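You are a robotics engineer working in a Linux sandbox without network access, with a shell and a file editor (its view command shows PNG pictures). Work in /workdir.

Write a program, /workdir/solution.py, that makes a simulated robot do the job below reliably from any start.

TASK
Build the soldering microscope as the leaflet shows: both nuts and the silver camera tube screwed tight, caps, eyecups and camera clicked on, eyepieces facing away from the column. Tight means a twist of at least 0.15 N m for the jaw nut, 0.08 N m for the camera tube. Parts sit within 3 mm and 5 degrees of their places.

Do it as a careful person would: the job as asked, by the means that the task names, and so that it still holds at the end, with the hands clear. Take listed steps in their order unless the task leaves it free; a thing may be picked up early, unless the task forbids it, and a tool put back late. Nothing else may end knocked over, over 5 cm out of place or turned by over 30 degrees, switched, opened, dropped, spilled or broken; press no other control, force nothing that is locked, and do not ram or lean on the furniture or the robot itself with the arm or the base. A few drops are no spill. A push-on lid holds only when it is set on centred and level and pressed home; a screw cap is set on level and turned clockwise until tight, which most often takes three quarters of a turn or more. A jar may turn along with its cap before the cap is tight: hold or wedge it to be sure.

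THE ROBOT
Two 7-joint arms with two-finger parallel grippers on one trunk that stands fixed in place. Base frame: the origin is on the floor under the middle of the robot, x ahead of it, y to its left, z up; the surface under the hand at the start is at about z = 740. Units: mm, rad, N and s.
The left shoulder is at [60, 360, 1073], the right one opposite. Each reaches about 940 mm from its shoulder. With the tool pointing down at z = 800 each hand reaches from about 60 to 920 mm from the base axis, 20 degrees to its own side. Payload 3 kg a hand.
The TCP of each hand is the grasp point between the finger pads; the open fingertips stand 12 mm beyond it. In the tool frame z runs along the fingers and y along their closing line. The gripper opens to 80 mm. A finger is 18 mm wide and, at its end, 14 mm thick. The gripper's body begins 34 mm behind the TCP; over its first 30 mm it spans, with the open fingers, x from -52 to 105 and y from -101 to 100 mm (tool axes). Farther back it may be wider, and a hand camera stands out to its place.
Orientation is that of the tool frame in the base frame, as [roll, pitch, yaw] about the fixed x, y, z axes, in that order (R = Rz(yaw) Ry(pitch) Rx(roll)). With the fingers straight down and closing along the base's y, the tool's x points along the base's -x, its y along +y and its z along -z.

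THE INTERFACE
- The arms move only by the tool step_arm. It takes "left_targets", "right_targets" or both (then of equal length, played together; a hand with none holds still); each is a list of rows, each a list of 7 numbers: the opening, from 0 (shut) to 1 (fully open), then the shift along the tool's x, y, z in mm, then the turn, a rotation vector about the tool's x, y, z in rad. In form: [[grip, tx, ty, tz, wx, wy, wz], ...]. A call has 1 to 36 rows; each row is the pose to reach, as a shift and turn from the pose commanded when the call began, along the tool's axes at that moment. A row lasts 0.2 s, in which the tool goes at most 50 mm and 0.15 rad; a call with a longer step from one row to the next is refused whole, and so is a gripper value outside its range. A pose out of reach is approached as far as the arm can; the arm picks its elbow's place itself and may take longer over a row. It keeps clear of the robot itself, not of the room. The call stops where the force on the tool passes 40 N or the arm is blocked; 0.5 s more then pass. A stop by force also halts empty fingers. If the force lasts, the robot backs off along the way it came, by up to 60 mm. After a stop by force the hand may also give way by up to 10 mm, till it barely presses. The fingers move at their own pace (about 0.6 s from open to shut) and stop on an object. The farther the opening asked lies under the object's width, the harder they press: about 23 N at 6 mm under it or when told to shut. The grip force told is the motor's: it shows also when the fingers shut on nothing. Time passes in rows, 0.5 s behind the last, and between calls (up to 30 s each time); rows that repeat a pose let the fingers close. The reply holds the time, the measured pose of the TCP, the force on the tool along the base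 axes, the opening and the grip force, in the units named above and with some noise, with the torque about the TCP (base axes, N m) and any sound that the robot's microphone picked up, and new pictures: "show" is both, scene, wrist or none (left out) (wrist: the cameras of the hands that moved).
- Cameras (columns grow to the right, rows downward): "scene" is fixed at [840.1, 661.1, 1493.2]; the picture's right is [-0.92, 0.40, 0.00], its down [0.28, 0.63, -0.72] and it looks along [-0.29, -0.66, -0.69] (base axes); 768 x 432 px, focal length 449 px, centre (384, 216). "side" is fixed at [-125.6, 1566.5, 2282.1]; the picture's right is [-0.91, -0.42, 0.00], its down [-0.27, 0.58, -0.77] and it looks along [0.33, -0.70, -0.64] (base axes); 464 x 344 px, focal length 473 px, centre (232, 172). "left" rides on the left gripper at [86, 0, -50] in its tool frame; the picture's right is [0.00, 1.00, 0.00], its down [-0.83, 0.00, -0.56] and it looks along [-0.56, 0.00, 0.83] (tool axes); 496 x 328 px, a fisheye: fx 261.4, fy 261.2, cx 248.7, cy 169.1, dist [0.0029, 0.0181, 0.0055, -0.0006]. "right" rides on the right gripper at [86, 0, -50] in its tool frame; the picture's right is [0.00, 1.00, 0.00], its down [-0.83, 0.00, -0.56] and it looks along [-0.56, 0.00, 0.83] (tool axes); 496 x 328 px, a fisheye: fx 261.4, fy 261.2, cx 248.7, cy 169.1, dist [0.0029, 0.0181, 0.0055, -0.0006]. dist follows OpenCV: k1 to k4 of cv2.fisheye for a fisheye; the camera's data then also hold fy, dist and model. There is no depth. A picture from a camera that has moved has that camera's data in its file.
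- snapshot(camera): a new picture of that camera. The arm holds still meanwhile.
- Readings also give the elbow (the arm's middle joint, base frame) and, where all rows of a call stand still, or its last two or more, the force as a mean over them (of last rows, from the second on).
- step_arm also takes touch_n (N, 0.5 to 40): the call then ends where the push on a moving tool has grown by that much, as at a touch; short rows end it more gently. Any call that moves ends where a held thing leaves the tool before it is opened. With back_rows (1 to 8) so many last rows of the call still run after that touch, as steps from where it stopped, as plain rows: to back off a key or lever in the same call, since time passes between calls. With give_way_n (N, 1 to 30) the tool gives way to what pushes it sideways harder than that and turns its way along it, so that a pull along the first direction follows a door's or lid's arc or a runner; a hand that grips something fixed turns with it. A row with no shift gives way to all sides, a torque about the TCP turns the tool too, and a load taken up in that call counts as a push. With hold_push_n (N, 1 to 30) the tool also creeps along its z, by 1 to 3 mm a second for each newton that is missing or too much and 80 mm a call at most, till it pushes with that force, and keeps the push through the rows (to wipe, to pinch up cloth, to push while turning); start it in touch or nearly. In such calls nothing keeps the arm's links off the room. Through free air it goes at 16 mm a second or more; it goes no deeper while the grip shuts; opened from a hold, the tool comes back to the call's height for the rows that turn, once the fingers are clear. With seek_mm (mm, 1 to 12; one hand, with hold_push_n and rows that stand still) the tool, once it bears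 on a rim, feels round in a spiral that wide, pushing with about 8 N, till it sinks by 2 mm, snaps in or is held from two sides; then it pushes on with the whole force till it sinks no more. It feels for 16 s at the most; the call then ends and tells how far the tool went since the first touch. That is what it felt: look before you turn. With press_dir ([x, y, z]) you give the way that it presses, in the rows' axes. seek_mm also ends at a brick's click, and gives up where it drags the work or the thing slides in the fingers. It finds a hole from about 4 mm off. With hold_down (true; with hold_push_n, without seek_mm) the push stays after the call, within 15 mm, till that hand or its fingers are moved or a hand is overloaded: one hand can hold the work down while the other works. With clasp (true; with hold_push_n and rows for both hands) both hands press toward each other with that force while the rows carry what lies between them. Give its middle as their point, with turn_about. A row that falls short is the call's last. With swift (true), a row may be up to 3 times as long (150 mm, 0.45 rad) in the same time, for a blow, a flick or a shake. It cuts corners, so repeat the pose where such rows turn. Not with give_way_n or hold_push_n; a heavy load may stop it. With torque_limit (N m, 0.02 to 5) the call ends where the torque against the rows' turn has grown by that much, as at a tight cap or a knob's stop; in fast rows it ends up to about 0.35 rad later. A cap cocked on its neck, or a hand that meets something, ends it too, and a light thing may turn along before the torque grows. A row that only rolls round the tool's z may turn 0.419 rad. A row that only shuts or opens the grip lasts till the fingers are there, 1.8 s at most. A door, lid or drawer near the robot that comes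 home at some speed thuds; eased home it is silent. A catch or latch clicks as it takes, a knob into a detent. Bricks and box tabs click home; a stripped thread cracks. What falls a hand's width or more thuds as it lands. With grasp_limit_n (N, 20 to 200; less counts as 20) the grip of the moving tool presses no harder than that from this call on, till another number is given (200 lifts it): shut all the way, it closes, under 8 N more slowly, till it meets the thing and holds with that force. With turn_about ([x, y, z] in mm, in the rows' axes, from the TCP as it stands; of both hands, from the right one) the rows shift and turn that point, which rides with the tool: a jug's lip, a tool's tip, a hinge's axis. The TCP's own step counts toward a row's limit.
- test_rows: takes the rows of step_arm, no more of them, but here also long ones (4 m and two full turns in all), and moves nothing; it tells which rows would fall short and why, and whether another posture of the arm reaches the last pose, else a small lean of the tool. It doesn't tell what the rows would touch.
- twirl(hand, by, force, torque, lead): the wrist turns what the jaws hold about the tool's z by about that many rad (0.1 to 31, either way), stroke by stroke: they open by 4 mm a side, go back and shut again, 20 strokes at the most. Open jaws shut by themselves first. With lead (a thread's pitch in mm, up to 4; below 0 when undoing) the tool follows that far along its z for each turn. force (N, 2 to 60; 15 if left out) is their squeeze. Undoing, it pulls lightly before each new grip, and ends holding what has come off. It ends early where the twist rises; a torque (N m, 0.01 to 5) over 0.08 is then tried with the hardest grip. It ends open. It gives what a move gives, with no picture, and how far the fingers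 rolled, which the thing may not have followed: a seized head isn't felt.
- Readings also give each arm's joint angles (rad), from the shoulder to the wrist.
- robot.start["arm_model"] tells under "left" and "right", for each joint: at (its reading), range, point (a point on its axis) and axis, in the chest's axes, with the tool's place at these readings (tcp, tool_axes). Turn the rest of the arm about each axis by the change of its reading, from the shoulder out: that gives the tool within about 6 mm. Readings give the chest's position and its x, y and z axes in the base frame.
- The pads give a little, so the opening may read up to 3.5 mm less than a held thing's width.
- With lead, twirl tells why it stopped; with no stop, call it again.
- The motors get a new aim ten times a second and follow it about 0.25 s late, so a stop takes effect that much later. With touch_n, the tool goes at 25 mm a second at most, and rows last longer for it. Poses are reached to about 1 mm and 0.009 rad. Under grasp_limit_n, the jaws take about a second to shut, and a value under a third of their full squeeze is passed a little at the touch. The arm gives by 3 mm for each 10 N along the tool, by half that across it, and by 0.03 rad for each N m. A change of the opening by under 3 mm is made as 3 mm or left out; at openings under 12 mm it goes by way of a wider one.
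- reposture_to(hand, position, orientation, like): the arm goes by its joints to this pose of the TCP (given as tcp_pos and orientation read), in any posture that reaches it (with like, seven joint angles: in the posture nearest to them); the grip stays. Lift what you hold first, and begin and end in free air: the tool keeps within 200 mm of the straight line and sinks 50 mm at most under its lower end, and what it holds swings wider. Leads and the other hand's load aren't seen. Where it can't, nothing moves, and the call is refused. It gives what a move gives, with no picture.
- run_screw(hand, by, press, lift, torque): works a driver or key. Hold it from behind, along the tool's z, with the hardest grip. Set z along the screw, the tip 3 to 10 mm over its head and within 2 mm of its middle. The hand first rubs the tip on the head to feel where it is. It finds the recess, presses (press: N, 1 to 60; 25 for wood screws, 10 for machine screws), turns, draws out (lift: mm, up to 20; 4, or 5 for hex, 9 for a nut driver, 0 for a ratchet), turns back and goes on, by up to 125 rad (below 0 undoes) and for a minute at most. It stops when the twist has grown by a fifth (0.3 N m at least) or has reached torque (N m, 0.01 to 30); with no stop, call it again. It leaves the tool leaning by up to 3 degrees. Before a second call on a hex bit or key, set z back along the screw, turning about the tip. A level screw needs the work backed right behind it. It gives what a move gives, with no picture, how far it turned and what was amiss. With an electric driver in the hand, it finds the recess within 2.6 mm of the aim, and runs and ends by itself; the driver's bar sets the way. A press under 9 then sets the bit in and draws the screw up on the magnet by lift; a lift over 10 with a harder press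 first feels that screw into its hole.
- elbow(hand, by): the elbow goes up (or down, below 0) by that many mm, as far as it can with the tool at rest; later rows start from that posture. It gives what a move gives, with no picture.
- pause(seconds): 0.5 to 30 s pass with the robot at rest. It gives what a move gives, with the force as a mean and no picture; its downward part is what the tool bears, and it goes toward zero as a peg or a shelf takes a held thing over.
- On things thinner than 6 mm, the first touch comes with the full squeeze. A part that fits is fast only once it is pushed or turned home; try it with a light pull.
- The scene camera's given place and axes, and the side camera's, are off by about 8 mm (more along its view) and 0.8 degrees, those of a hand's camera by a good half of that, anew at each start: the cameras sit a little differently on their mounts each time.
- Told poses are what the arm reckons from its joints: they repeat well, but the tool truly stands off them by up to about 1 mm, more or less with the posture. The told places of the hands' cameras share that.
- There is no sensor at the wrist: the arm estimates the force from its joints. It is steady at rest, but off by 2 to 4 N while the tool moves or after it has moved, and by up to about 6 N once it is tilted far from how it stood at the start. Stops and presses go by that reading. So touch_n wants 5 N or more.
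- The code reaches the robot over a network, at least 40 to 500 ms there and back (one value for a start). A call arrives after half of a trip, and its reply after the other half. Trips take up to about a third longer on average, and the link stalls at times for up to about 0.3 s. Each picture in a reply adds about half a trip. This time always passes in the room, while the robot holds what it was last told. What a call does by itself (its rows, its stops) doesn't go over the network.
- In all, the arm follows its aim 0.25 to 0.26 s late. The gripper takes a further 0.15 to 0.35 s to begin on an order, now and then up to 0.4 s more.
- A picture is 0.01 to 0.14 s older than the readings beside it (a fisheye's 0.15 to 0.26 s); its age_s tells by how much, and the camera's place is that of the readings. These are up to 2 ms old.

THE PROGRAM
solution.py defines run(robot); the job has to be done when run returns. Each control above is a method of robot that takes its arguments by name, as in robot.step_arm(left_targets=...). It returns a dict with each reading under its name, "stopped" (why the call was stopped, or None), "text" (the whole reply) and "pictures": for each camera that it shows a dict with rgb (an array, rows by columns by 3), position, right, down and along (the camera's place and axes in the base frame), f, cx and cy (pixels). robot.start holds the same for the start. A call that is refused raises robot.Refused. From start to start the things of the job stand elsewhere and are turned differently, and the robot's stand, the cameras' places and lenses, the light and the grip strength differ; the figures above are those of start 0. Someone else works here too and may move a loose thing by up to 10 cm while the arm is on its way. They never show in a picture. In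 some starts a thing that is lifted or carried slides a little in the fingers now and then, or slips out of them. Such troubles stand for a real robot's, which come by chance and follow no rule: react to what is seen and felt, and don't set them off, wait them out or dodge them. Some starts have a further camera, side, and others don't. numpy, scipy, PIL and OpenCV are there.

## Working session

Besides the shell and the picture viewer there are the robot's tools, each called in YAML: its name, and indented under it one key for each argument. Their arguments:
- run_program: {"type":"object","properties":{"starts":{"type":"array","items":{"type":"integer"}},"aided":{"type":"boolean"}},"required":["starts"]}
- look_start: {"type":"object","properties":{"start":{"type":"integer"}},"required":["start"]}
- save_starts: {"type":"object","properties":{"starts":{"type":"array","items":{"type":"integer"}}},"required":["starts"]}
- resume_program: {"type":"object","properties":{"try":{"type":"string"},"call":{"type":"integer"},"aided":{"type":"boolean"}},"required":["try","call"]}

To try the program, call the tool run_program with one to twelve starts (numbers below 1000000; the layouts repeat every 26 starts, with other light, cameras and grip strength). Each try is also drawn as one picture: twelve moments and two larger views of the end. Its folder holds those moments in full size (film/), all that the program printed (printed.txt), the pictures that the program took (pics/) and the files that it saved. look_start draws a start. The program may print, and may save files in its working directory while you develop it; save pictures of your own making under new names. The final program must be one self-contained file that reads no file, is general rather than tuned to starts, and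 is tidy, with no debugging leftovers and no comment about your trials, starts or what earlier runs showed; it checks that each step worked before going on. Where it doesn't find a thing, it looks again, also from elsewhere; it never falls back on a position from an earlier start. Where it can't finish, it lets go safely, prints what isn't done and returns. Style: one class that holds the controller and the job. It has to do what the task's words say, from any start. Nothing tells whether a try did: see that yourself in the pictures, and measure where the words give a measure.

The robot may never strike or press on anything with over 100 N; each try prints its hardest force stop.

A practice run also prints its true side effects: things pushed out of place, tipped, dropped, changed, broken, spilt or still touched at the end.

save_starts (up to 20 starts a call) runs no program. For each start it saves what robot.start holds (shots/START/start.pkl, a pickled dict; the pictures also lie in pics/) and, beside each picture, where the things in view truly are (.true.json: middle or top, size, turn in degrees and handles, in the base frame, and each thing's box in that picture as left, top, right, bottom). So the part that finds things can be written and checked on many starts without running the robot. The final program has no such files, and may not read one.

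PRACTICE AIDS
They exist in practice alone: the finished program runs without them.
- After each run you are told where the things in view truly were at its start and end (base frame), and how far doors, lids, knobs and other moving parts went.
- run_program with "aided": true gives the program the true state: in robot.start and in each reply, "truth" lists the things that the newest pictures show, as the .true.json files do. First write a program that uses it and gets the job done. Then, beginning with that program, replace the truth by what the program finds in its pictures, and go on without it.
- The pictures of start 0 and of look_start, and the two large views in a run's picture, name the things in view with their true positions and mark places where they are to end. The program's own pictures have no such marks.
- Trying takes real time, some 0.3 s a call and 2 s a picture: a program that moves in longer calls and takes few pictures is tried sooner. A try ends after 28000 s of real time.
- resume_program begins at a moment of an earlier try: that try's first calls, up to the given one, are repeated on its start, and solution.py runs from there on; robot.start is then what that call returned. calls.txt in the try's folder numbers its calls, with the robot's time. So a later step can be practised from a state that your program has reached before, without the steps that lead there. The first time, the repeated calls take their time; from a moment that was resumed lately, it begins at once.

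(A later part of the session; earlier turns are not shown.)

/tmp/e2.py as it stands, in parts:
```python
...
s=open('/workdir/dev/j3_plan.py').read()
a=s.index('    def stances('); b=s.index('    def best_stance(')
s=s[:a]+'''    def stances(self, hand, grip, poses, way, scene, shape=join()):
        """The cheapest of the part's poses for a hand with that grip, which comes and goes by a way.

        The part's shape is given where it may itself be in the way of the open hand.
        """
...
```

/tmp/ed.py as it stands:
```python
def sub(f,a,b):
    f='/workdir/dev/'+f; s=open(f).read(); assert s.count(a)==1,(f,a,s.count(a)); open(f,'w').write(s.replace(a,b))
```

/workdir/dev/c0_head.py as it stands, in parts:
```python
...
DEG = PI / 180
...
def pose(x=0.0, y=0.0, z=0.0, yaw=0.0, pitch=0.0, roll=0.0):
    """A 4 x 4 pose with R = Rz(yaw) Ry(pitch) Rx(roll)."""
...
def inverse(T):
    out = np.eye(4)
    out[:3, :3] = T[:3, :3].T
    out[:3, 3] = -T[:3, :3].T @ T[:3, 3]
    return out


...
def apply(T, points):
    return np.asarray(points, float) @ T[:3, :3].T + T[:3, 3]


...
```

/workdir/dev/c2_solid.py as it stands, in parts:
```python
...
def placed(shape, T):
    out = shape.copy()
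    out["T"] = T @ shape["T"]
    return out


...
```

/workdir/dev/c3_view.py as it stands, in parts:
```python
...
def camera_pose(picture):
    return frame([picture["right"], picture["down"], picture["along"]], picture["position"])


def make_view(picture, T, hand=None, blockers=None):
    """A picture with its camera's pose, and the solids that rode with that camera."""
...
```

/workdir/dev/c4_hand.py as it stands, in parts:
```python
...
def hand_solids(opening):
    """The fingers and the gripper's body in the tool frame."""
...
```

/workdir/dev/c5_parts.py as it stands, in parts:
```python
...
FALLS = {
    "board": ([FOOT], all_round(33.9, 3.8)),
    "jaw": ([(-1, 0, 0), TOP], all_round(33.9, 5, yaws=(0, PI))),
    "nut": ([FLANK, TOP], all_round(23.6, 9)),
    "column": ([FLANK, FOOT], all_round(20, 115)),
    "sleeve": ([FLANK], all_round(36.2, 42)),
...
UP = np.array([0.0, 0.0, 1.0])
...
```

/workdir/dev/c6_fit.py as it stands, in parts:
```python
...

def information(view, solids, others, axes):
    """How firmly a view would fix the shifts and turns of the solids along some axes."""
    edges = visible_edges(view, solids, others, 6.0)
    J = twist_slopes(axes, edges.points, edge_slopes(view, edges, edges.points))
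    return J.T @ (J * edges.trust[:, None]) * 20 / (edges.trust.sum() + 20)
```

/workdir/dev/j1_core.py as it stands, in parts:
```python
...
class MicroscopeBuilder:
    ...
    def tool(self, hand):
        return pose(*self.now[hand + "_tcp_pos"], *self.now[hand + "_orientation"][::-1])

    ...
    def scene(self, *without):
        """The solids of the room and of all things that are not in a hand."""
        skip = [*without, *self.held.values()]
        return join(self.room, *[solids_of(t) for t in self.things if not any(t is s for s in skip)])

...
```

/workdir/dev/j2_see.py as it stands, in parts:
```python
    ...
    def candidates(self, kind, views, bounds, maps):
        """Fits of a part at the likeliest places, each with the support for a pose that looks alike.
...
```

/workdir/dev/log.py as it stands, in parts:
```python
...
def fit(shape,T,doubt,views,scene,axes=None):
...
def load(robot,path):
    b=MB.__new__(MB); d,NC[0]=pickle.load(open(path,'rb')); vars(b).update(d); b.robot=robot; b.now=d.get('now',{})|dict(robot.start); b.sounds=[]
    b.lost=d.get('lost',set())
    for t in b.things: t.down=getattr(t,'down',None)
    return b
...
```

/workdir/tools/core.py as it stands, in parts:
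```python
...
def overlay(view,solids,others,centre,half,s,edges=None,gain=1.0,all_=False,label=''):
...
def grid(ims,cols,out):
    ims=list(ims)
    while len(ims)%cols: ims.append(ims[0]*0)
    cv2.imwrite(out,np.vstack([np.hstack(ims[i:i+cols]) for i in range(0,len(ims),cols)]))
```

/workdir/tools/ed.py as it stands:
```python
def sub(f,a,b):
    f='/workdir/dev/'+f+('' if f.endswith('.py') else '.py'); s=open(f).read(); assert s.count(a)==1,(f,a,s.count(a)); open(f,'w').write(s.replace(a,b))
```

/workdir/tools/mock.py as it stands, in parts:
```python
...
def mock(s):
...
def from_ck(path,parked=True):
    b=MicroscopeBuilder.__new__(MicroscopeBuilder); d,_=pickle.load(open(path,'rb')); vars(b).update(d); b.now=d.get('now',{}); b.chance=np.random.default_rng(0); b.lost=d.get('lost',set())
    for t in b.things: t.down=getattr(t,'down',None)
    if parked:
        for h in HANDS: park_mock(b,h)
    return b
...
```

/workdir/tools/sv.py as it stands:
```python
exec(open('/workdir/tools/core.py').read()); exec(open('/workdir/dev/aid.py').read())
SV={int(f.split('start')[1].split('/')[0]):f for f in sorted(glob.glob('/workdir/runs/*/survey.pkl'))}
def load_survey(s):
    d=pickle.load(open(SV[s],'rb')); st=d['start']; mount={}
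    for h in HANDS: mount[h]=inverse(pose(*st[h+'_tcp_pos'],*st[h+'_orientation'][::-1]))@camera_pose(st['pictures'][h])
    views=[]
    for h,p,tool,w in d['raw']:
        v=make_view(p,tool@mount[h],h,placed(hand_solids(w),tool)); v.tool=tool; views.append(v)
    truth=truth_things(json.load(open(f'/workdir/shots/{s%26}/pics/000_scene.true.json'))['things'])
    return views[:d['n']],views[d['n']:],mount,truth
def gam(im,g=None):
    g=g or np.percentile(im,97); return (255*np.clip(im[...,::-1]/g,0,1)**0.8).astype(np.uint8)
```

run_program:
  starts: [52,54,57,59]
  aided: true

```text
start 52: the program ran to its end; ended at 894 s after 424 calls; force stops 0; side effects: none; picture: runs/032_start52/film.png
truly, at the start (base frame, mm): microscope base middle [581.0, -29.0, 775.0], turned -87.0 degrees; board holder middle [540.0, 263.0, 758.0], turned 55.0 degrees; phone circuit board middle [411.0, 151.0, 754.0], turned -99.0 degrees; holder jaw middle [541.0, 398.0, 745.0], turned 149.0 degrees; holder jaw middle [562.0, 145.0, 745.0], turned -2.0 degrees; square column middle [672.0, 153.0, 845.0], turned -84.0 degrees; height sleeve middle [376.0, -44.0, 775.0], turned -113.0 degrees; focus arm middle [817.0, 225.0, 769.0], turned 118.0 degrees; ring light middle [663.0, -347.0, 758.0], turned -34.0 degrees; objective lens middle [523.0, -427.0, 754.0], turned -87.0 degrees; microscope head middle [659.0, -211.0, 806.0], turned -75.0 degrees; eyepiece middle [780.0, 29.0, 763.0], turned -21.0 degrees; eyepiece middle [407.0, -263.0, 763.0], turned -179.0 degrees; jaw nut middle [565.0, -313.0, 747.0], turned 55.0 degrees; jaw nut middle [456.0, -268.0, 747.0], turned -110.0 degrees; column cap middle [493.0, 129.0, 748.0], turned 97.0 degrees
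truly, at the end (base frame, mm): microscope base middle [581.0, -29.0, 775.0], turned -87.0 degrees; board holder middle [540.0, 263.0, 758.0], turned 55.0 degrees; phone circuit board middle [441.0, 181.0, 751.0], turned -79.0 degrees; holder jaw middle [541.0, 398.0, 745.0], turned 149.0 degrees; holder jaw middle [562.0, 145.0, 745.0], turned -2.0 degrees; square column middle [672.0, 153.0, 845.0], turned -85.0 degrees; height sleeve middle [376.0, -54.0, 759.0], turned -75.0 degrees; focus arm middle [818.0, 226.0, 769.0], turned 118.0 degrees; ring light middle [623.0, -339.0, 758.0], turned -34.0 degrees; objective lens middle [523.0, -394.0, 754.0], turned -87.0 degrees; microscope head middle [595.0, -262.0, 802.0], turned -75.0 degrees; eyepiece middle [780.0, 29.0, 763.0], turned -21.0 degrees; eyepiece middle [407.0, -262.0, 763.0], turned -179.0 degrees; jaw nut middle [566.0, -292.0, 747.0], turned 55.0 degrees; jaw nut middle [456.0, -268.0, 747.0], turned -110.0 degrees; column cap middle [490.0, 114.0, 748.0], turned 97.0 degrees
nut m1 #87 None [ 566 -293  740]; cup m1 #105 None [ 541 -163  740]; cap m1 #132 None [490 114 739]; jaw m0 #151 None [566 146 740]; camera FAILED the right hand stopped short: stopped in row 2 (right hand): the held thing left the tool; the commanded pose is now the measured one; lens m1 #179 None [ 523 -394  740]; ring m1 #199 None [ 623 -339  740]; board FAILED a board is not found; eyepiece m0 #327 None [ 406 -262  740]; sleeve m1 #353 (1, 0, 0) [343 -63 758]; tube m1 #375 None [ 418 -335  753]; arm FAILED the left hand stopped short: stopped in row 2 (left hand): the held thing left the tool; the commanded pose is now the measured one; column m0 #404 None [671 153 744]; head m1 #423 None [ 606 -260  741]; 
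calls 424 clock 894.3 cpu 205

start 54: the program ran to its end; ended at 1079 s after 419 calls; force stops 0; side effects: ms head was dropped, not set down; ms camera was dropped, not set down; ms light was dropped, not set down; ms arm was dropped, not set down; picture: runs/032_start54/film.png
truly, at the start (base frame, mm): microscope base middle [566.0, 10.0, 775.0], turned -87.0 degrees; board holder middle [505.0, 290.0, 758.0], turned -90.0 degrees; phone circuit board middle [415.0, 191.0, 754.0], turned -102.0 degrees; holder jaw middle [426.0, 371.0, 745.0], turned 153.0 degrees; holder jaw middle [401.0, 72.0, 745.0], turned -42.0 degrees; square column middle [714.0, 185.0, 845.0], turned -108.0 degrees; height sleeve middle [623.0, 172.0, 775.0], turned -66.0 degrees; focus arm middle [635.0, 294.0, 769.0], turned -79.0 degrees; ring light middle [414.0, -467.0, 758.0], turned -29.0 degrees; objective lens middle [490.0, -212.0, 754.0], turned -29.0 degrees; microscope head middle [679.0, -202.0, 806.0], turned -67.0 degrees; eyepiece middle [411.0, -373.0, 763.0], turned 16.0 degrees; eyepiece middle [707.0, -337.0, 763.0], turned 21.0 degrees; jaw nut middle [543.0, 160.0, 747.0], turned 36.0 degrees; jaw nut middle [389.0, -145.0, 747.0], turned -179.0 degrees; column cap middle [729.0, -3.0, 748.0], turned 14.0 degrees
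truly, at the end (base frame, mm): microscope base middle [566.0, 10.0, 775.0], turned -87.0 degrees; board holder middle [504.0, 290.0, 758.0], turned -90.0 degrees; phone circuit board middle [424.0, 223.0, 751.0], turned -102.0 degrees; holder jaw middle [447.0, 358.0, 745.0], turned 152.0 degrees; holder jaw middle [401.0, 72.0, 745.0], turned -42.0 degrees; square column middle [811.0, 305.0, 750.0], turned 151.0 degrees; height sleeve middle [668.0, 141.0, 758.0], turned -146.0 degrees; focus arm middle [605.0, 341.0, 781.0], turned -74.0 degrees; ring light middle [441.0, -454.0, 758.0], turned -29.0 degrees; objective lens middle [490.0, -212.0, 754.0], turned -29.0 degrees; microscope head middle [678.0, -201.0, 806.0], turned -68.0 degrees; eyepiece middle [411.0, -373.0, 763.0], turned 16.0 degrees; eyepiece middle [726.0, -413.0, 763.0], turned 7.0 degrees; jaw nut middle [544.0, 160.0, 747.0], turned 36.0 degrees; jaw nut middle [389.0, -145.0, 747.0], turned -179.0 degrees; column cap middle [729.0, -3.0, 748.0], turned 14.0 degrees
nut m0 #101 None [544 160 740]; cup m0 #121 None [391 -85 740]; no plan cap; jaw m1 #140 None [444 360 740]; camera m0 #161 None [ 377 -227  740]; lens m0 #179 None [ 490 -212  740]; ring m1 #197 None [ 441 -454  740]; board m1 #219 (0, 0, -1) [424 222 742]; eyepiece m0 #247 (0, 0, 1) [ 726 -413  787]; sleeve m1 #280 (1, 0, 0) [687 112 759]; tube m0 #306 None [ 614 -475  753]; arm m1 #376 (0.1, 0.84, -0.53) [669 333 756]; column m1 #400 (1, 0, 0) [763 217 749]; head m0 #418 None [ 688 -197  744]; 
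calls 419 clock 1078.8 cpu 241

start 57: the program ran to its end; ended at 1453 s after 576 calls; force stops 0; side effects: ms nut0 on the floor; picture: runs/032_start57/film.png
truly, at the start (base frame, mm): microscope base middle [550.0, -35.0, 775.0], turned -89.0 degrees; board holder middle [495.0, 279.0, 758.0], turned -90.0 degrees; phone circuit board middle [431.0, 130.0, 754.0], turned -82.0 degrees; holder jaw middle [421.0, 337.0, 745.0], turned -112.0 degrees; holder jaw middle [651.0, 249.0, 745.0], turned -6.0 degrees; square column middle [600.0, 109.0, 845.0], turned -85.0 degrees; height sleeve middle [511.0, 104.0, 775.0], turned 126.0 degrees; focus arm middle [783.0, 282.0, 769.0], turned -179.0 degrees; ring light middle [422.0, -462.0, 758.0], turned 88.0 degrees; objective lens middle [386.0, -258.0, 754.0], turned -8.0 degrees; microscope head middle [672.0, -209.0, 806.0], turned -82.0 degrees; eyepiece middle [737.0, 24.0, 763.0], turned -64.0 degrees; eyepiece middle [651.0, -300.0, 763.0], turned -12.0 degrees; jaw nut middle [354.0, 57.0, 747.0], turned -7.0 degrees; jaw nut middle [358.0, 144.0, 747.0], turned -13.0 degrees; column cap middle [794.0, 29.0, 748.0], turned 126.0 degrees
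truly, at the end (base frame, mm): microscope base middle [550.0, -35.0, 775.0], turned -89.0 degrees; board holder middle [495.0, 280.0, 758.0], turned -89.0 degrees; phone circuit board middle [444.0, 59.0, 757.0], turned -77.0 degrees; holder jaw middle [427.0, 317.0, 745.0], turned -120.0 degrees; holder jaw middle [651.0, 249.0, 745.0], turned -6.0 degrees; square column middle [432.0, 96.0, 752.0], turned 98.0 degrees; height sleeve middle [495.0, 185.0, 767.0], turned 162.0 degrees; focus arm middle [783.0, 281.0, 769.0], turned -179.0 degrees; ring light middle [476.0, -449.0, 758.0], turned 89.0 degrees; objective lens middle [386.0, -258.0, 754.0], turned -7.0 degrees; microscope head middle [732.0, -349.0, 786.0], turned 170.0 degrees; eyepiece middle [737.0, 24.0, 763.0], turned -64.0 degrees; eyepiece middle [510.0, -302.0, 755.0], turned 146.0 degrees; jaw nut middle [265.0, 250.0, 7.0], turned 143.0 degrees; jaw nut middle [363.0, 195.0, 747.0], turned -13.0 degrees; column cap middle [794.0, 29.0, 748.0], turned 126.0 degrees
nut m1 #96 None [364 196 740]; cup m1 #117 None [ 569 -181  740]; cap m0 #137 None [794  29 739]; jaw m1 #161 None [425 314 740]; camera m1 #180 None [ 608 -393  740]; lens m0 #203 None [ 385 -258  740]; ring m1 #221 None [ 476 -449  740]; board FAILED a board is not found; eyepiece m1 #324 None [ 653 -337  740]; sleeve FAILED a sleeve is not found; tube m1 #430 None [400  -6 753]; arm m0 #447 None [784 219 740]; column m1 #471 (1, 0, 0) [333  81 750]; head FAILED a head is not found; 
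calls 576 clock 1453.0 cpu 387

start 59: the program ran to its end; ended at 873 s after 387 calls; force stops 0; side effects: ms lens on the floor; ms tube on the floor; ms lens was dropped, not set down; ms light was dropped, not set down; ms head was dropped, not set down; ms column was dropped, not set down; picture: runs/032_start59/film.png
truly, at the start (base frame, mm): microscope base middle [663.0, 62.0, 775.0], turned -93.0 degrees; board holder middle [638.0, 356.0, 758.0], turned 130.0 degrees; phone circuit board middle [595.0, 210.0, 754.0], turned -108.0 degrees; holder jaw middle [532.0, 361.0, 745.0], turned 80.0 degrees; holder jaw middle [634.0, 495.0, 745.0], turned -125.0 degrees; square column middle [754.0, 214.0, 845.0], turned -86.0 degrees; height sleeve middle [565.0, -96.0, 775.0], turned 1.0 degrees; focus arm middle [766.0, 405.0, 769.0], turned 175.0 degrees; ring light middle [780.0, -332.0, 758.0], turned -76.0 degrees; objective lens middle [685.0, -286.0, 754.0], turned 75.0 degrees; microscope head middle [785.0, -110.0, 806.0], turned -108.0 degrees; eyepiece middle [652.0, -130.0, 763.0], turned -99.0 degrees; eyepiece middle [533.0, -185.0, 763.0], turned -179.0 degrees; jaw nut middle [482.0, 283.0, 747.0], turned 35.0 degrees; jaw nut middle [685.0, 214.0, 747.0], turned -167.0 degrees; column cap middle [464.0, 340.0, 748.0], turned -111.0 degrees
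truly, at the end (base frame, mm): microscope base middle [663.0, 62.0, 775.0], turned -93.0 degrees; board holder middle [638.0, 356.0, 758.0], turned 130.0 degrees; phone circuit board middle [526.0, 195.0, 742.0], turned -102.0 degrees; holder jaw middle [532.0, 361.0, 745.0], turned 80.0 degrees; holder jaw middle [633.0, 496.0, 745.0], turned -125.0 degrees; square column middle [527.0, 202.0, 754.0], turned 88.0 degrees; height sleeve middle [621.0, -115.0, 775.0], turned 1.0 degrees; focus arm middle [761.0, 395.0, 769.0], turned 170.0 degrees; ring light middle [780.0, -332.0, 758.0], turned -76.0 degrees; objective lens middle [247.0, -503.0, 14.0], turned 167.0 degrees; microscope head middle [778.0, -51.0, 803.0], turned -101.0 degrees; eyepiece middle [664.0, -142.0, 755.0], turned -104.0 degrees; eyepiece middle [533.0, -185.0, 763.0], turned -179.0 degrees; jaw nut middle [482.0, 283.0, 747.0], turned 35.0 degrees; jaw nut middle [624.0, 230.0, 747.0], turned -117.0 degrees; column cap middle [465.0, 340.0, 748.0], turned -112.0 degrees
nut m0 #83 None [684 215 740]; cup m1 #105 (0.98, 0, -0.2) [542 -54 755]; cap m0 #125 None [464 340 740]; jaw m0 #145 None [630 493 740]; camera m1 #166 None [ 630 -268  740]; lens FAILED a lens is not found; ring m0 #246 None [ 780 -332  740]; board m1 #266 (0, 0, -1) [535 198 740]; eyepiece m1 #294 (1, 0, 0) [ 642 -137  754]; sleeve m1 #312 None [ 621 -115  740]; tube FAILED the tube is not where it was; arm FAILED the left hand stopped short: stopped in row 2 (left hand): the held thing left the tool; the commanded pose is now the measured one; column m1 #367 (1, 0, 0) [612 189 753]; head m1 #385 (0, 0, -1) [790 -56 740]; 
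calls 387 clock 872.7 cpu 194
```

```bash
cd /workdir
ls runs/032_start52/pics | sed -n '100,104p'; for s in 52 54 57 59; do echo "== $s"; grep -E "DROP|  cand " runs/032_start$s/trace.txt | sed -n '/DROP/,$p' | sed 's/  cand [a-z]* //' | awk '/DROP/{printf "\n%s %s:",$3,$4;next}{printf " | %s %s %s",$1,$2,$3}' | grep -E "^(board|eyepiece|sleeve|arm|column|head|cup|lens)" | cut -c1-330; done
```

```text
142_left.png
145_left.json
145_left.png
147_left.json
147_left.png
== 52
cup 1: | 541,-163:0.72/0.00 541,-163d1:0.37/0.00 651,-122d0:0.23/0.13
lens 1: | 523,-394:0.61/0.00 527,-394d1:0.21/0.00 522,-393d0:0.12/0.11
board 1: | 441,180d0:0.31/0.09 496,82d0:0.20/0.04 563,304^d0:0.18/0.11 | 442,181d0:0.37/0.18 388,-73d0:0.20/0.10 654,-562d0:0.16/0.10 | 441,180d0:0.35/0.12 446,169d0:0.18/0.14 440,182:0.16/0.10 | 387,-74d0:0.15/0.05 514,-177d0:0.15/0.07 479,28^d0:0.11/0.07 | 442,180d0:0.41/0.21 455,127d0:0.28/0.12 436,152:0.22/0.15
eyepiece 0: | 406,-262:0.72/0.00 408,-261d1:0.26/0.00 526,-116^d0:0.21/0.13
sleeve 1: | 376,-54d0:0.60/0.60 554,-135d0:0.31/0.31 511,-137d0:0.30/0.29 | 377,-54d0:0.66/0.66 505,-138d0:0.26/0.25 438,-68d0:0.12/0.12
arm 1:
column 0: | 671,153:0.47/0.00 591,66d0:0.25/0.25 579,268^d0:0.18/0.18
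head 1: | 595,-263d4:0.40/0.00 606,-260:0.38/0.00 532,-92^d0:0.08/0.07
== 54
cup 0: | 391,-85:0.68/0.00 391,-85d1:0.34/0.00 475,-88d0:0.21/0.10
lens 0: | 490,-212:0.61/0.00 492,-215d1:0.18/0.00 556,-88d0:0.15/0.08
board 1: | 424,222d0:0.40/0.18 491,334^d0:0.23/0.17 418,206:0.23/0.11
eyepiece 0: | 726,-413d1:0.57/0.00 727,-413:0.16/0.00 722,-407d0:0.13/0.11 | 726,-413d1:0.54/0.00 726,-413:0.20/0.00 737,-415d0:0.19/0.11
sleeve 1: | 668,141d0:0.59/0.59 503,257^d0:0.24/0.23 556,114d0:0.22/0.21 | 668,141d0:0.55/0.55 525,259^d0:0.22/0.22 563,115d0:0.18/0.18
arm 1: | 606,346d1:0.30/0.06 576,263d0:0.11/0.06 513,203d1:0.09/0.06 | 606,347d1:0.59/0.11 882,-492d2:0.25/0.22 613,312d2:0.13/0.10 | 606,348d1:0.49/0.06 464,275d1:0.14/0.05 455,261d2:0.12/0.08
column 1: | 811,305d0:0.68/0.68 611,109d0:0.20/0.15 669,89^d1:0.16/0.00 | 811,305d0:0.64/0.64 675,457d1:0.15/0.00 654,388d1:0.13/0.00
head 0: | 688,-197:0.44/0.00 659,-148d4:0.11/0.00 768,-345d2:0.08/0.07
== 57
cup 1: | 569,-181:0.65/0.00 570,-181d1:0.37/0.00 608,-128d0:0.22/0.10
lens 0: | 385,-258:0.58/0.00 388,-262d1:0.19/0.00 386,-258d0:0.16/0.11
board 1: | 442,76d0:0.27/0.14 449,32^d0:0.26/0.08 443,74:0.20/0.10 | 442,76d0:0.22/0.17 412,171d0:0.20/0.04 552,67d0:0.19/0.14 | 441,76d0:0.28/0.12 442,76d0:0.27/0.18 527,73d0:0.25/0.07 | 450,32^d0:0.26/0.13 443,75d0:0.25/0.16 443,74:0.21/0.11 | 412,171d0:0.24/0.05 442,76d0:0.20/0.18 552,67d0:0.19/0.10
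eyepiece 1: | 653,-337:0.63/0.00 653,-338d1:0.23/0.00 666,-334d0:0.14/0.12
sleeve 1: | 496,185d0:0.32/0.32 616,72d0:0.24/0.22 498,70d0:0.18/0.17 | 495,186d0:0.36/0.36 411,-43d0:0.32/0.32 694,438:0.20/0.00 | 498,-140d0:0.27/0.27 539,-139d0:0.26/0.26 411,-53d0:0.19/0.19 | 412,-50d0:0.27/0.26 539,-136d0:0.19/0.18 481,-137d0:0.18/0.17 | 539,-139d0:0.26/0.25 411,-26d0:0.22/0.22 471,-141d0:0.21/0.21
arm 0: | 784,219:0.56/0.00 718,419:0.31/0.00 845,420:0.26/0.00
column 1: | 432,96d0:0.58/0.58 526,61d0:0.23/0.23 418,-20d0:0.23/0.23 | 432,95d0:0.54/0.54 418,-19d0:0.27/0.27 467,208d0:0.19/0.19
head 1: | 738,-354d1:0.34/0.07 723,-352d3:0.29/0.07 713,-360d2:0.23/0.06 | 738,-355d1:0.30/0.08 716,-360d2:0.22/0.06 724,-349d3:0.18/0.07 | 738,-354d1:0.37/0.09 713,-362d2:0.33/0.08 442,81d3:0.11/0.08 | 737,-355d1:0.29/0.07 716,-361d2:0.25/0.07 724,-350d3:0.19/0.06 | 737,-353d1:0.35/0.10 714,-361d2:0.31/0.09 781,441d4:0.14/0.00
== 59
cup 1: | 550,-52d0:0.67/0.23 676,-33d0:0.18/0.16 586,-29d0:0.18/0.10
lens 1: | 521,-161:0.10/0.00 758,-147:0.09/0.00 752,-362d0:0.07/0.07 | 815,560d0:0.27/0.26 906,568d0:0.27/0.27 803,554:0.24/0.00 | 926,564:0.26/0.00 856,562d0:0.25/0.19 808,566d0:0.23/0.20 | 806,565:0.38/0.00 807,562d0:0.38/0.20 902,561d0:0.33/0.18
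board 1: | 535,198d0:0.72/0.11 524,157d0:0.23/0.08 650,330^d0:0.19/0.17
eyepiece 1: | 664,-142d0:0.60/0.20 681,-145d0:0.25/0.20 749,-132:0.15/0.00 | 665,-142d0:0.59/0.16 681,-145d0:0.26/0.14 673,-146d1:0.16/0.00
sleeve 1: | 621,-115:0.64/0.00 520,-162d0:0.20/0.20 599,-40d0:0.18/0.18
arm 1:
column 1: | 601,367^d0:0.29/0.28 630,158d0:0.28/0.28 534,90d0:0.25/0.25 | 530,221d0:0.23/0.23 669,343^d0:0.19/0.17 735,426d0:0.16/0.16 | 509,204d0:0.62/0.62 535,89d0:0.37/0.37 639,159d0:0.28/0.28 | 513,203d0:0.62/0.62 533,77d0:0.33/0.33 593,365d0:0.29/0.29
head 1: | 779,-54d4:0.48/0.00 787,-51:0.25/0.00 837,-65d4:0.12/0.00
```

```bash
cd /workdir; cat > tools/lost.py <<'EOF'
exec(open('/workdir/tools/mock.py').read())
from PIL import Image
import re
def searches(run):
    """(kind, place, views) of each close search, and the builder at the end"""
    d=f'/workdir/runs/{run}'; b=from_ck(d+'/ck_end.pkl',False); R=pickle.load(open(d+'/rec.pkl','rb')); m0={}
    def pic(n,h):
        f=f'{d}/pics/{n:03d}_{h}.png'; p=json.load(open(f[:-3]+'json')); p['rgb']=np.array(Image.open(f).convert('RGB')); return p
    for r in R:
        for v in r['views']:
            if r['who']=='pick' and v['hand'] not in m0: m0[v['hand']]=inverse(v['tool'])@camera_pose(pic(v['n'],v['hand']))
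    out=[]; cur=None
    for l in open(d+'/trace.txt'):
        if l.startswith('* SEARCH'): cur=(np.array([float(x) for x in re.findall(r'-?\d+\.',l)]+[740]),[])
        elif l.startswith('  cand') and cur: out.append((l.split()[1],*cur)); cur=None
        elif cur and "['show']" in l: cur[1].append((int(l.split()[0][1:]),'left' if l.split()[2]=='l' else 'right',float(l.split(' w=')[1].split()[0])))
    def views(L):
        V=[]
        for n,h,w in L:
            p=pic(n,h); tool=camera_pose(p)@inverse(m0[h]); v=make_view(p,tool@b.mount[h],h,placed(hand_solids(w),tool)); v.tool=tool; V.append(v)
        return V
    return b,out,views
EOF
cat > /tmp/v1.py <<'EOF'
exec(open('/workdir/tools/lost.py').read())
ims=[]
for run,kind,k,c in (('032_start52','board',1,(441,181,751)),('032_start54','board',0,(424,223,751)),('032_start57','board',1,(444,59,757)),('032_start57','sleeve',1,(495,185,767)),('032_start57','head',1,(732,-349,786)),('032_start54','eyepiece',-1,(726,-413,763))):
    b,S,views=searches(run); S=[s for s in S if s[0]==kind]; V=views(S[k][2]); print(run,kind,[s[1][:2] for s in S])
    for v in (V[0],V[-1]): ims.append(overlay(v,None,None,np.array(c),95 if kind=='head' else 70,300/(190 if kind=='head' else 140)))
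ims=[cv2.resize(i,(280,280)) for i in ims]
grid(ims,6,'/tmp/a.png')
EOF
python /tmp/v1.py
```

```text
Traceback (most recent call last):
  File "/tmp/v1.py", line 4, in <module>
    b,S,views=searches(run); S=[s for s in S if s[0]==kind]; V=views(S[k][2]); print(run,kind,[s[1][:2] for s in S])
              ~~~~~~~~^^^^^
  File "<string>", line 11, in searches
  File "<string>", line 8, in pic
FileNotFoundError: [Errno 2] No such file or directory: '/workdir/runs/032_start52/pics/070_right.json'
```

View /tmp/a.png

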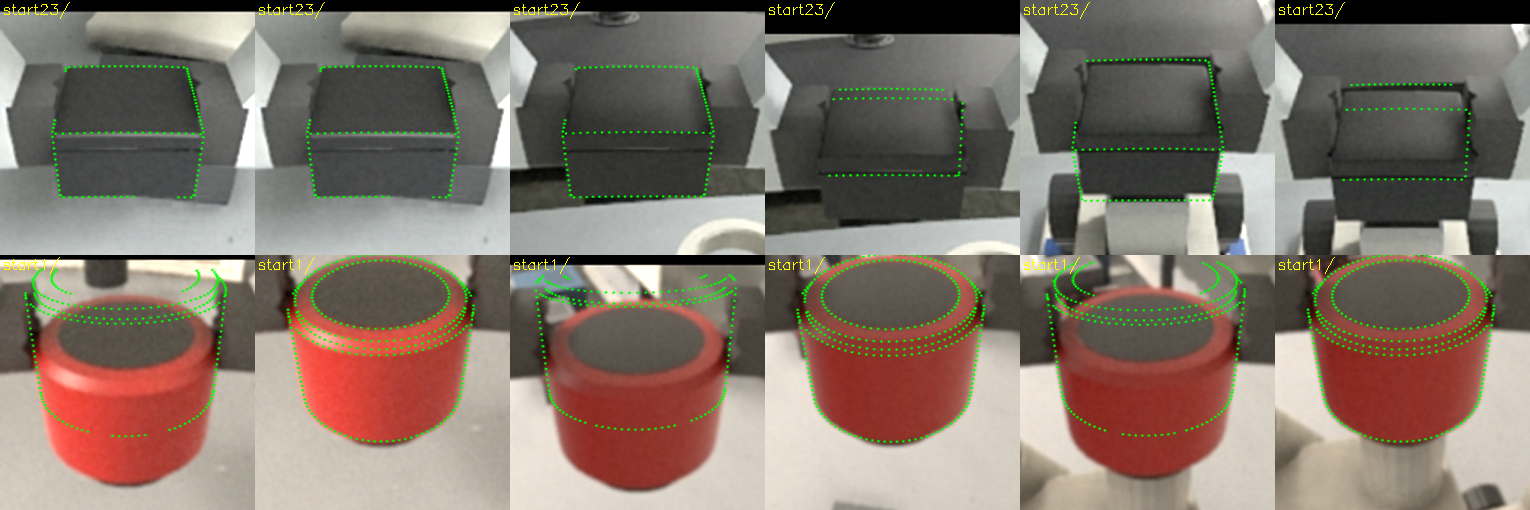

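```bash
cd /workdir; ls runs/032_start52/pics | grep png | sed -n '22,34p' | tr '\n' ' '; grep "\['show'\]" runs/032_start52/trace.txt | awk '{print $1,$3}' | sed -n '18,30p' | tr '\n' ' '; head -c 400 runs/032_start52/calls.txt
```

```text
049_right.png 052_right.png 054_right.png 059_left.png 062_left.png 064_left.png 067_left.png 073_left.png 078_left.png 081_left.png 083_left.png 088_right.png 089_right.png #39 r #41 r #43 r #47 l #49 l #51 l #53 l #58 l #62 l #65 l #67 l #70 r #71 r 1 1.8 s reposture_to
2 2.9 s reposture_to
3 4.5 s reposture_to
4 5.6 s step_arm
5 7.2 s reposture_to
6 8.4 s step_arm
7 10.4 s reposture_to
8 11.6 s step_arm
9 13.4 s reposture_to
10 14.6 s step_arm
11 17.1 s reposture_to
12 18.3 s step_arm
13 20.6 s reposture_to
14 22.5 s step_arm
15 24.9 s reposture_to
16 26.1 s step_arm
17 27.7 s reposture_to
18 28.9 s step_arm
19 30.9 s reposture_to
20 32.3 s 
```

```bash
cd /workdir; python - <<'EOF'
s=open('tools/lost.py').read()
s=s.replace("""    def pic(n,h):
        f=f'{d}/pics/{n:03d}_{h}.png'; p""","""    shows=[int(l.split()[0][1:]) for l in open(d+'/trace.txt') if l.startswith('  #') and "['show']" in l]
    files=sorted((f for f in glob.glob(d+'/pics/*.png') if f[-8:-4] in('left','ight') and '/000_' not in f),key=lambda f:int(f.split('/')[-1].split('_')[0])); F=dict(zip(shows,files)); assert len(shows)==len(files),(len(shows),len(files))
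    def pic(n,h):
        f=F[n]; assert h in f; p""")
open('tools/lost.py','w').write(s)
EOF
python /tmp/v1.py
```

```text
032_start52 board [array([459., 187.]), array([442., 181.]), array([388., -73.])]
032_start54 board [array([430., 249.])]
032_start57 board [array([442.,  72.]), array([449.,  32.]), array([441.,  76.]), array([450.,  32.])]
032_start57 sleeve [array([491., 161.]), array([411., -43.]), array([ 498., -140.]), array([412., -50.])]
032_start57 head [array([ 676., -264.]), array([ 738., -354.]), array([ 738., -354.])]
032_start54 eyepiece [array([ 707., -336.]), array([ 726., -413.])]
```

View /tmp/a.png

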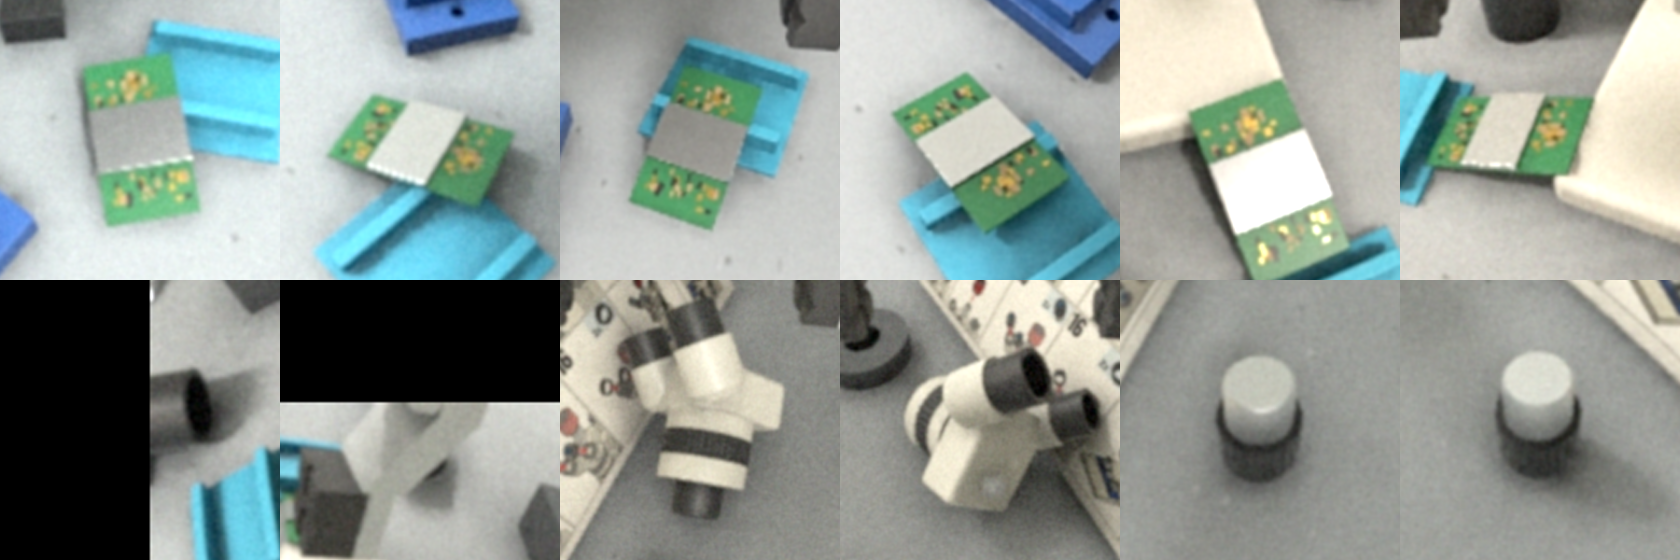

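```bash
cd /workdir; cat > /tmp/e5.py <<'EOF'
exec(open('/workdir/tools/ed.py').read())
sub('c6_fit','''def information(view''','''def evidence(item):
    return item.support * item.seen


def leaning_fit(item, views, scene):
    """The best fit of a shape that may be propped up on something, near a level fit."""
    middle = apply(item.T, item.shape["T"][:, :3, 3].mean(0))
    for rise, pitch, roll in product((4, 13), (-0.25, 0, 0.25), (-0.25, 0, 0.25)):
        axes = pose(*middle + rise * UP)
        T = axes @ pose(pitch=pitch, roll=roll) @ pose(*-middle) @ item.start
        item = max(item, fit(item.shape, T, [5, 5, 4, 0.09, 0.09, 0.1], views, scene, axes),
                   key=lambda other: other.support * np.sqrt(other.seen))
    return item


def information(view''')
EOF
python /tmp/e5.py; cat > /tmp/v1.py <<'EOF'
exec(open('/workdir/tools/lost.py').read())
def leaning_fit(item, views, scene):
    middle = apply(item.T, item.shape["T"][:, :3, 3].mean(0)); out=[]
    for rise, pitch, roll in product((4, 13), (-0.25, 0, 0.25), (-0.25, 0, 0.25)):
        axes = pose(*middle + rise * UP)
        T = axes @ pose(pitch=pitch, roll=roll) @ pose(*-middle) @ item.T
        out.append(fit(item.shape, T, [5, 5, 4, 0.09, 0.09, 0.1], views, scene, axes))
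    return sorted(out,key=lambda i:-i.support)
ims=[]
for run,kind,k,c in (('032_start52','board',1,(441,181,751)),('032_start54','board',0,(424,223,751)),('032_start57','board',0,(444,59,757)),('032_start57','sleeve',0,(495,185,767)),('032_start57','head',1,(732,-349,786)),('032_start59','column',-1,(527,202,754))):
    b,S,views=searches(run); S=[s for s in S if s[0]==kind]; V=views(S[k][2]); place=S[k][1]
    b.things=[t for t in b.things if t.kind!=kind]; bounds=np.repeat(place[:2],2)+[-160,160,-160,160]
    t0=time.time(); C=sorted(b.candidates(kind,V,bounds,{}),key=lambda i:-i.support); t1=time.time()
    for it in C[:2]:
        L=leaning_fit(it,V,b.scene()); print(run,kind,c,round(it.support,2),round(it.seen),it.way.down,[(round(float(i.support),2),round(i.seen)) for i in L[:5]],apply(L[0].T,it.shape['T'][:,:3,3].mean(0)).round(),round(np.arccos(L[0].T[2,2])/DEG),round(t1-t0),round(time.time()-t1))
        if it is C[0]:
            for v in (V[0],V[-2]): ims.append(cv2.resize(overlay(v,placed(it.shape,L[0].T),b.scene(),np.array(c),95 if kind in('head','column') else 70,2),(280,280)))
grid(ims,6,'/tmp/a.png')
EOF
export OMP_NUM_THREADS=1 OPENBLAS_NUM_THREADS=1; python /tmp/v1.py
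```

```text
032_start52 board (441, 181, 751) 0.28 376 (0, 0, -1) [(0.6, 419), (0.6, 418), (0.59, 411), (0.59, 418), (0.59, 416)] [440. 180. 751.] 15 6 2
032_start52 board (441, 181, 751) 0.25 129 (0, 0, -1) [(0.19, 204), (0.18, 277), (0.15, 117), (0.14, 162), (0.14, 191)] [318. 165. 739.] 9 6 4
032_start54 board (424, 223, 751) 0.34 404 (0, 0, -1) [(0.61, 388), (0.6, 387), (0.59, 373), (0.58, 360), (0.57, 401)] [423. 224. 750.] 17 6 2
032_start54 board (424, 223, 751) 0.24 168 (0, 0, -1) [(0.36, 66), (0.33, 77), (0.28, 77), (0.28, 343), (0.25, 125)] [313. 240. 738.] 8 6 4
032_start57 board (444, 59, 757) 0.33 148 (0, 0, -1) [(0.4, 78), (0.38, 153), (0.35, 102), (0.31, 157), (0.27, 221)] [300.  34. 739.] 13 6 2
032_start57 board (444, 59, 757) 0.3 94 (0, 0, -1) [(0.37, 99), (0.35, 201), (0.33, 144), (0.33, 140), (0.33, 126)] [314.   4. 740.] 8 6 3
032_start57 sleeve (495, 185, 767) 0.31 311 (1, 0, 0) [(0.64, 341), (0.64, 341), (0.63, 341), (0.62, 343), (0.61, 341)] [496. 185. 768.] 25 4 2
032_start57 sleeve (495, 185, 767) 0.25 107 (1, 0, 0) [(0.27, 99), (0.26, 100), (0.26, 99), (0.25, 100), (0.24, 100)] [617.  72. 755.] 3 4 3
032_start57 head (732, -349, 786) 0.29 806 (0.34, 0.92, -0.19) [(0.54, 830), (0.54, 833), (0.54, 830), (0.54, 831), (0.54, 834)] [ 735. -362.  791.] 19 16 4
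032_start57 head (732, -349, 786) 0.21 877 (0.34, -0.92, -0.19) [(0.31, 892), (0.3, 779), (0.3, 869), (0.3, 842), (0.3, 842)] [ 721. -366.  790.] 18 16 9
032_start59 column (527, 202, 754) 0.62 230 (1, 0, 0) [(0.64, 249), (0.64, 253), (0.62, 227), (0.62, 227), (0.61, 254)] [525. 203. 752.] 1 3 2
032_start59 column (527, 202, 754) 0.33 197 (1, 0, 0) [(0.36, 220), (0.36, 219), (0.34, 196), (0.34, 195), (0.34, 195)] [421. 259. 760.] 1 3 3
```

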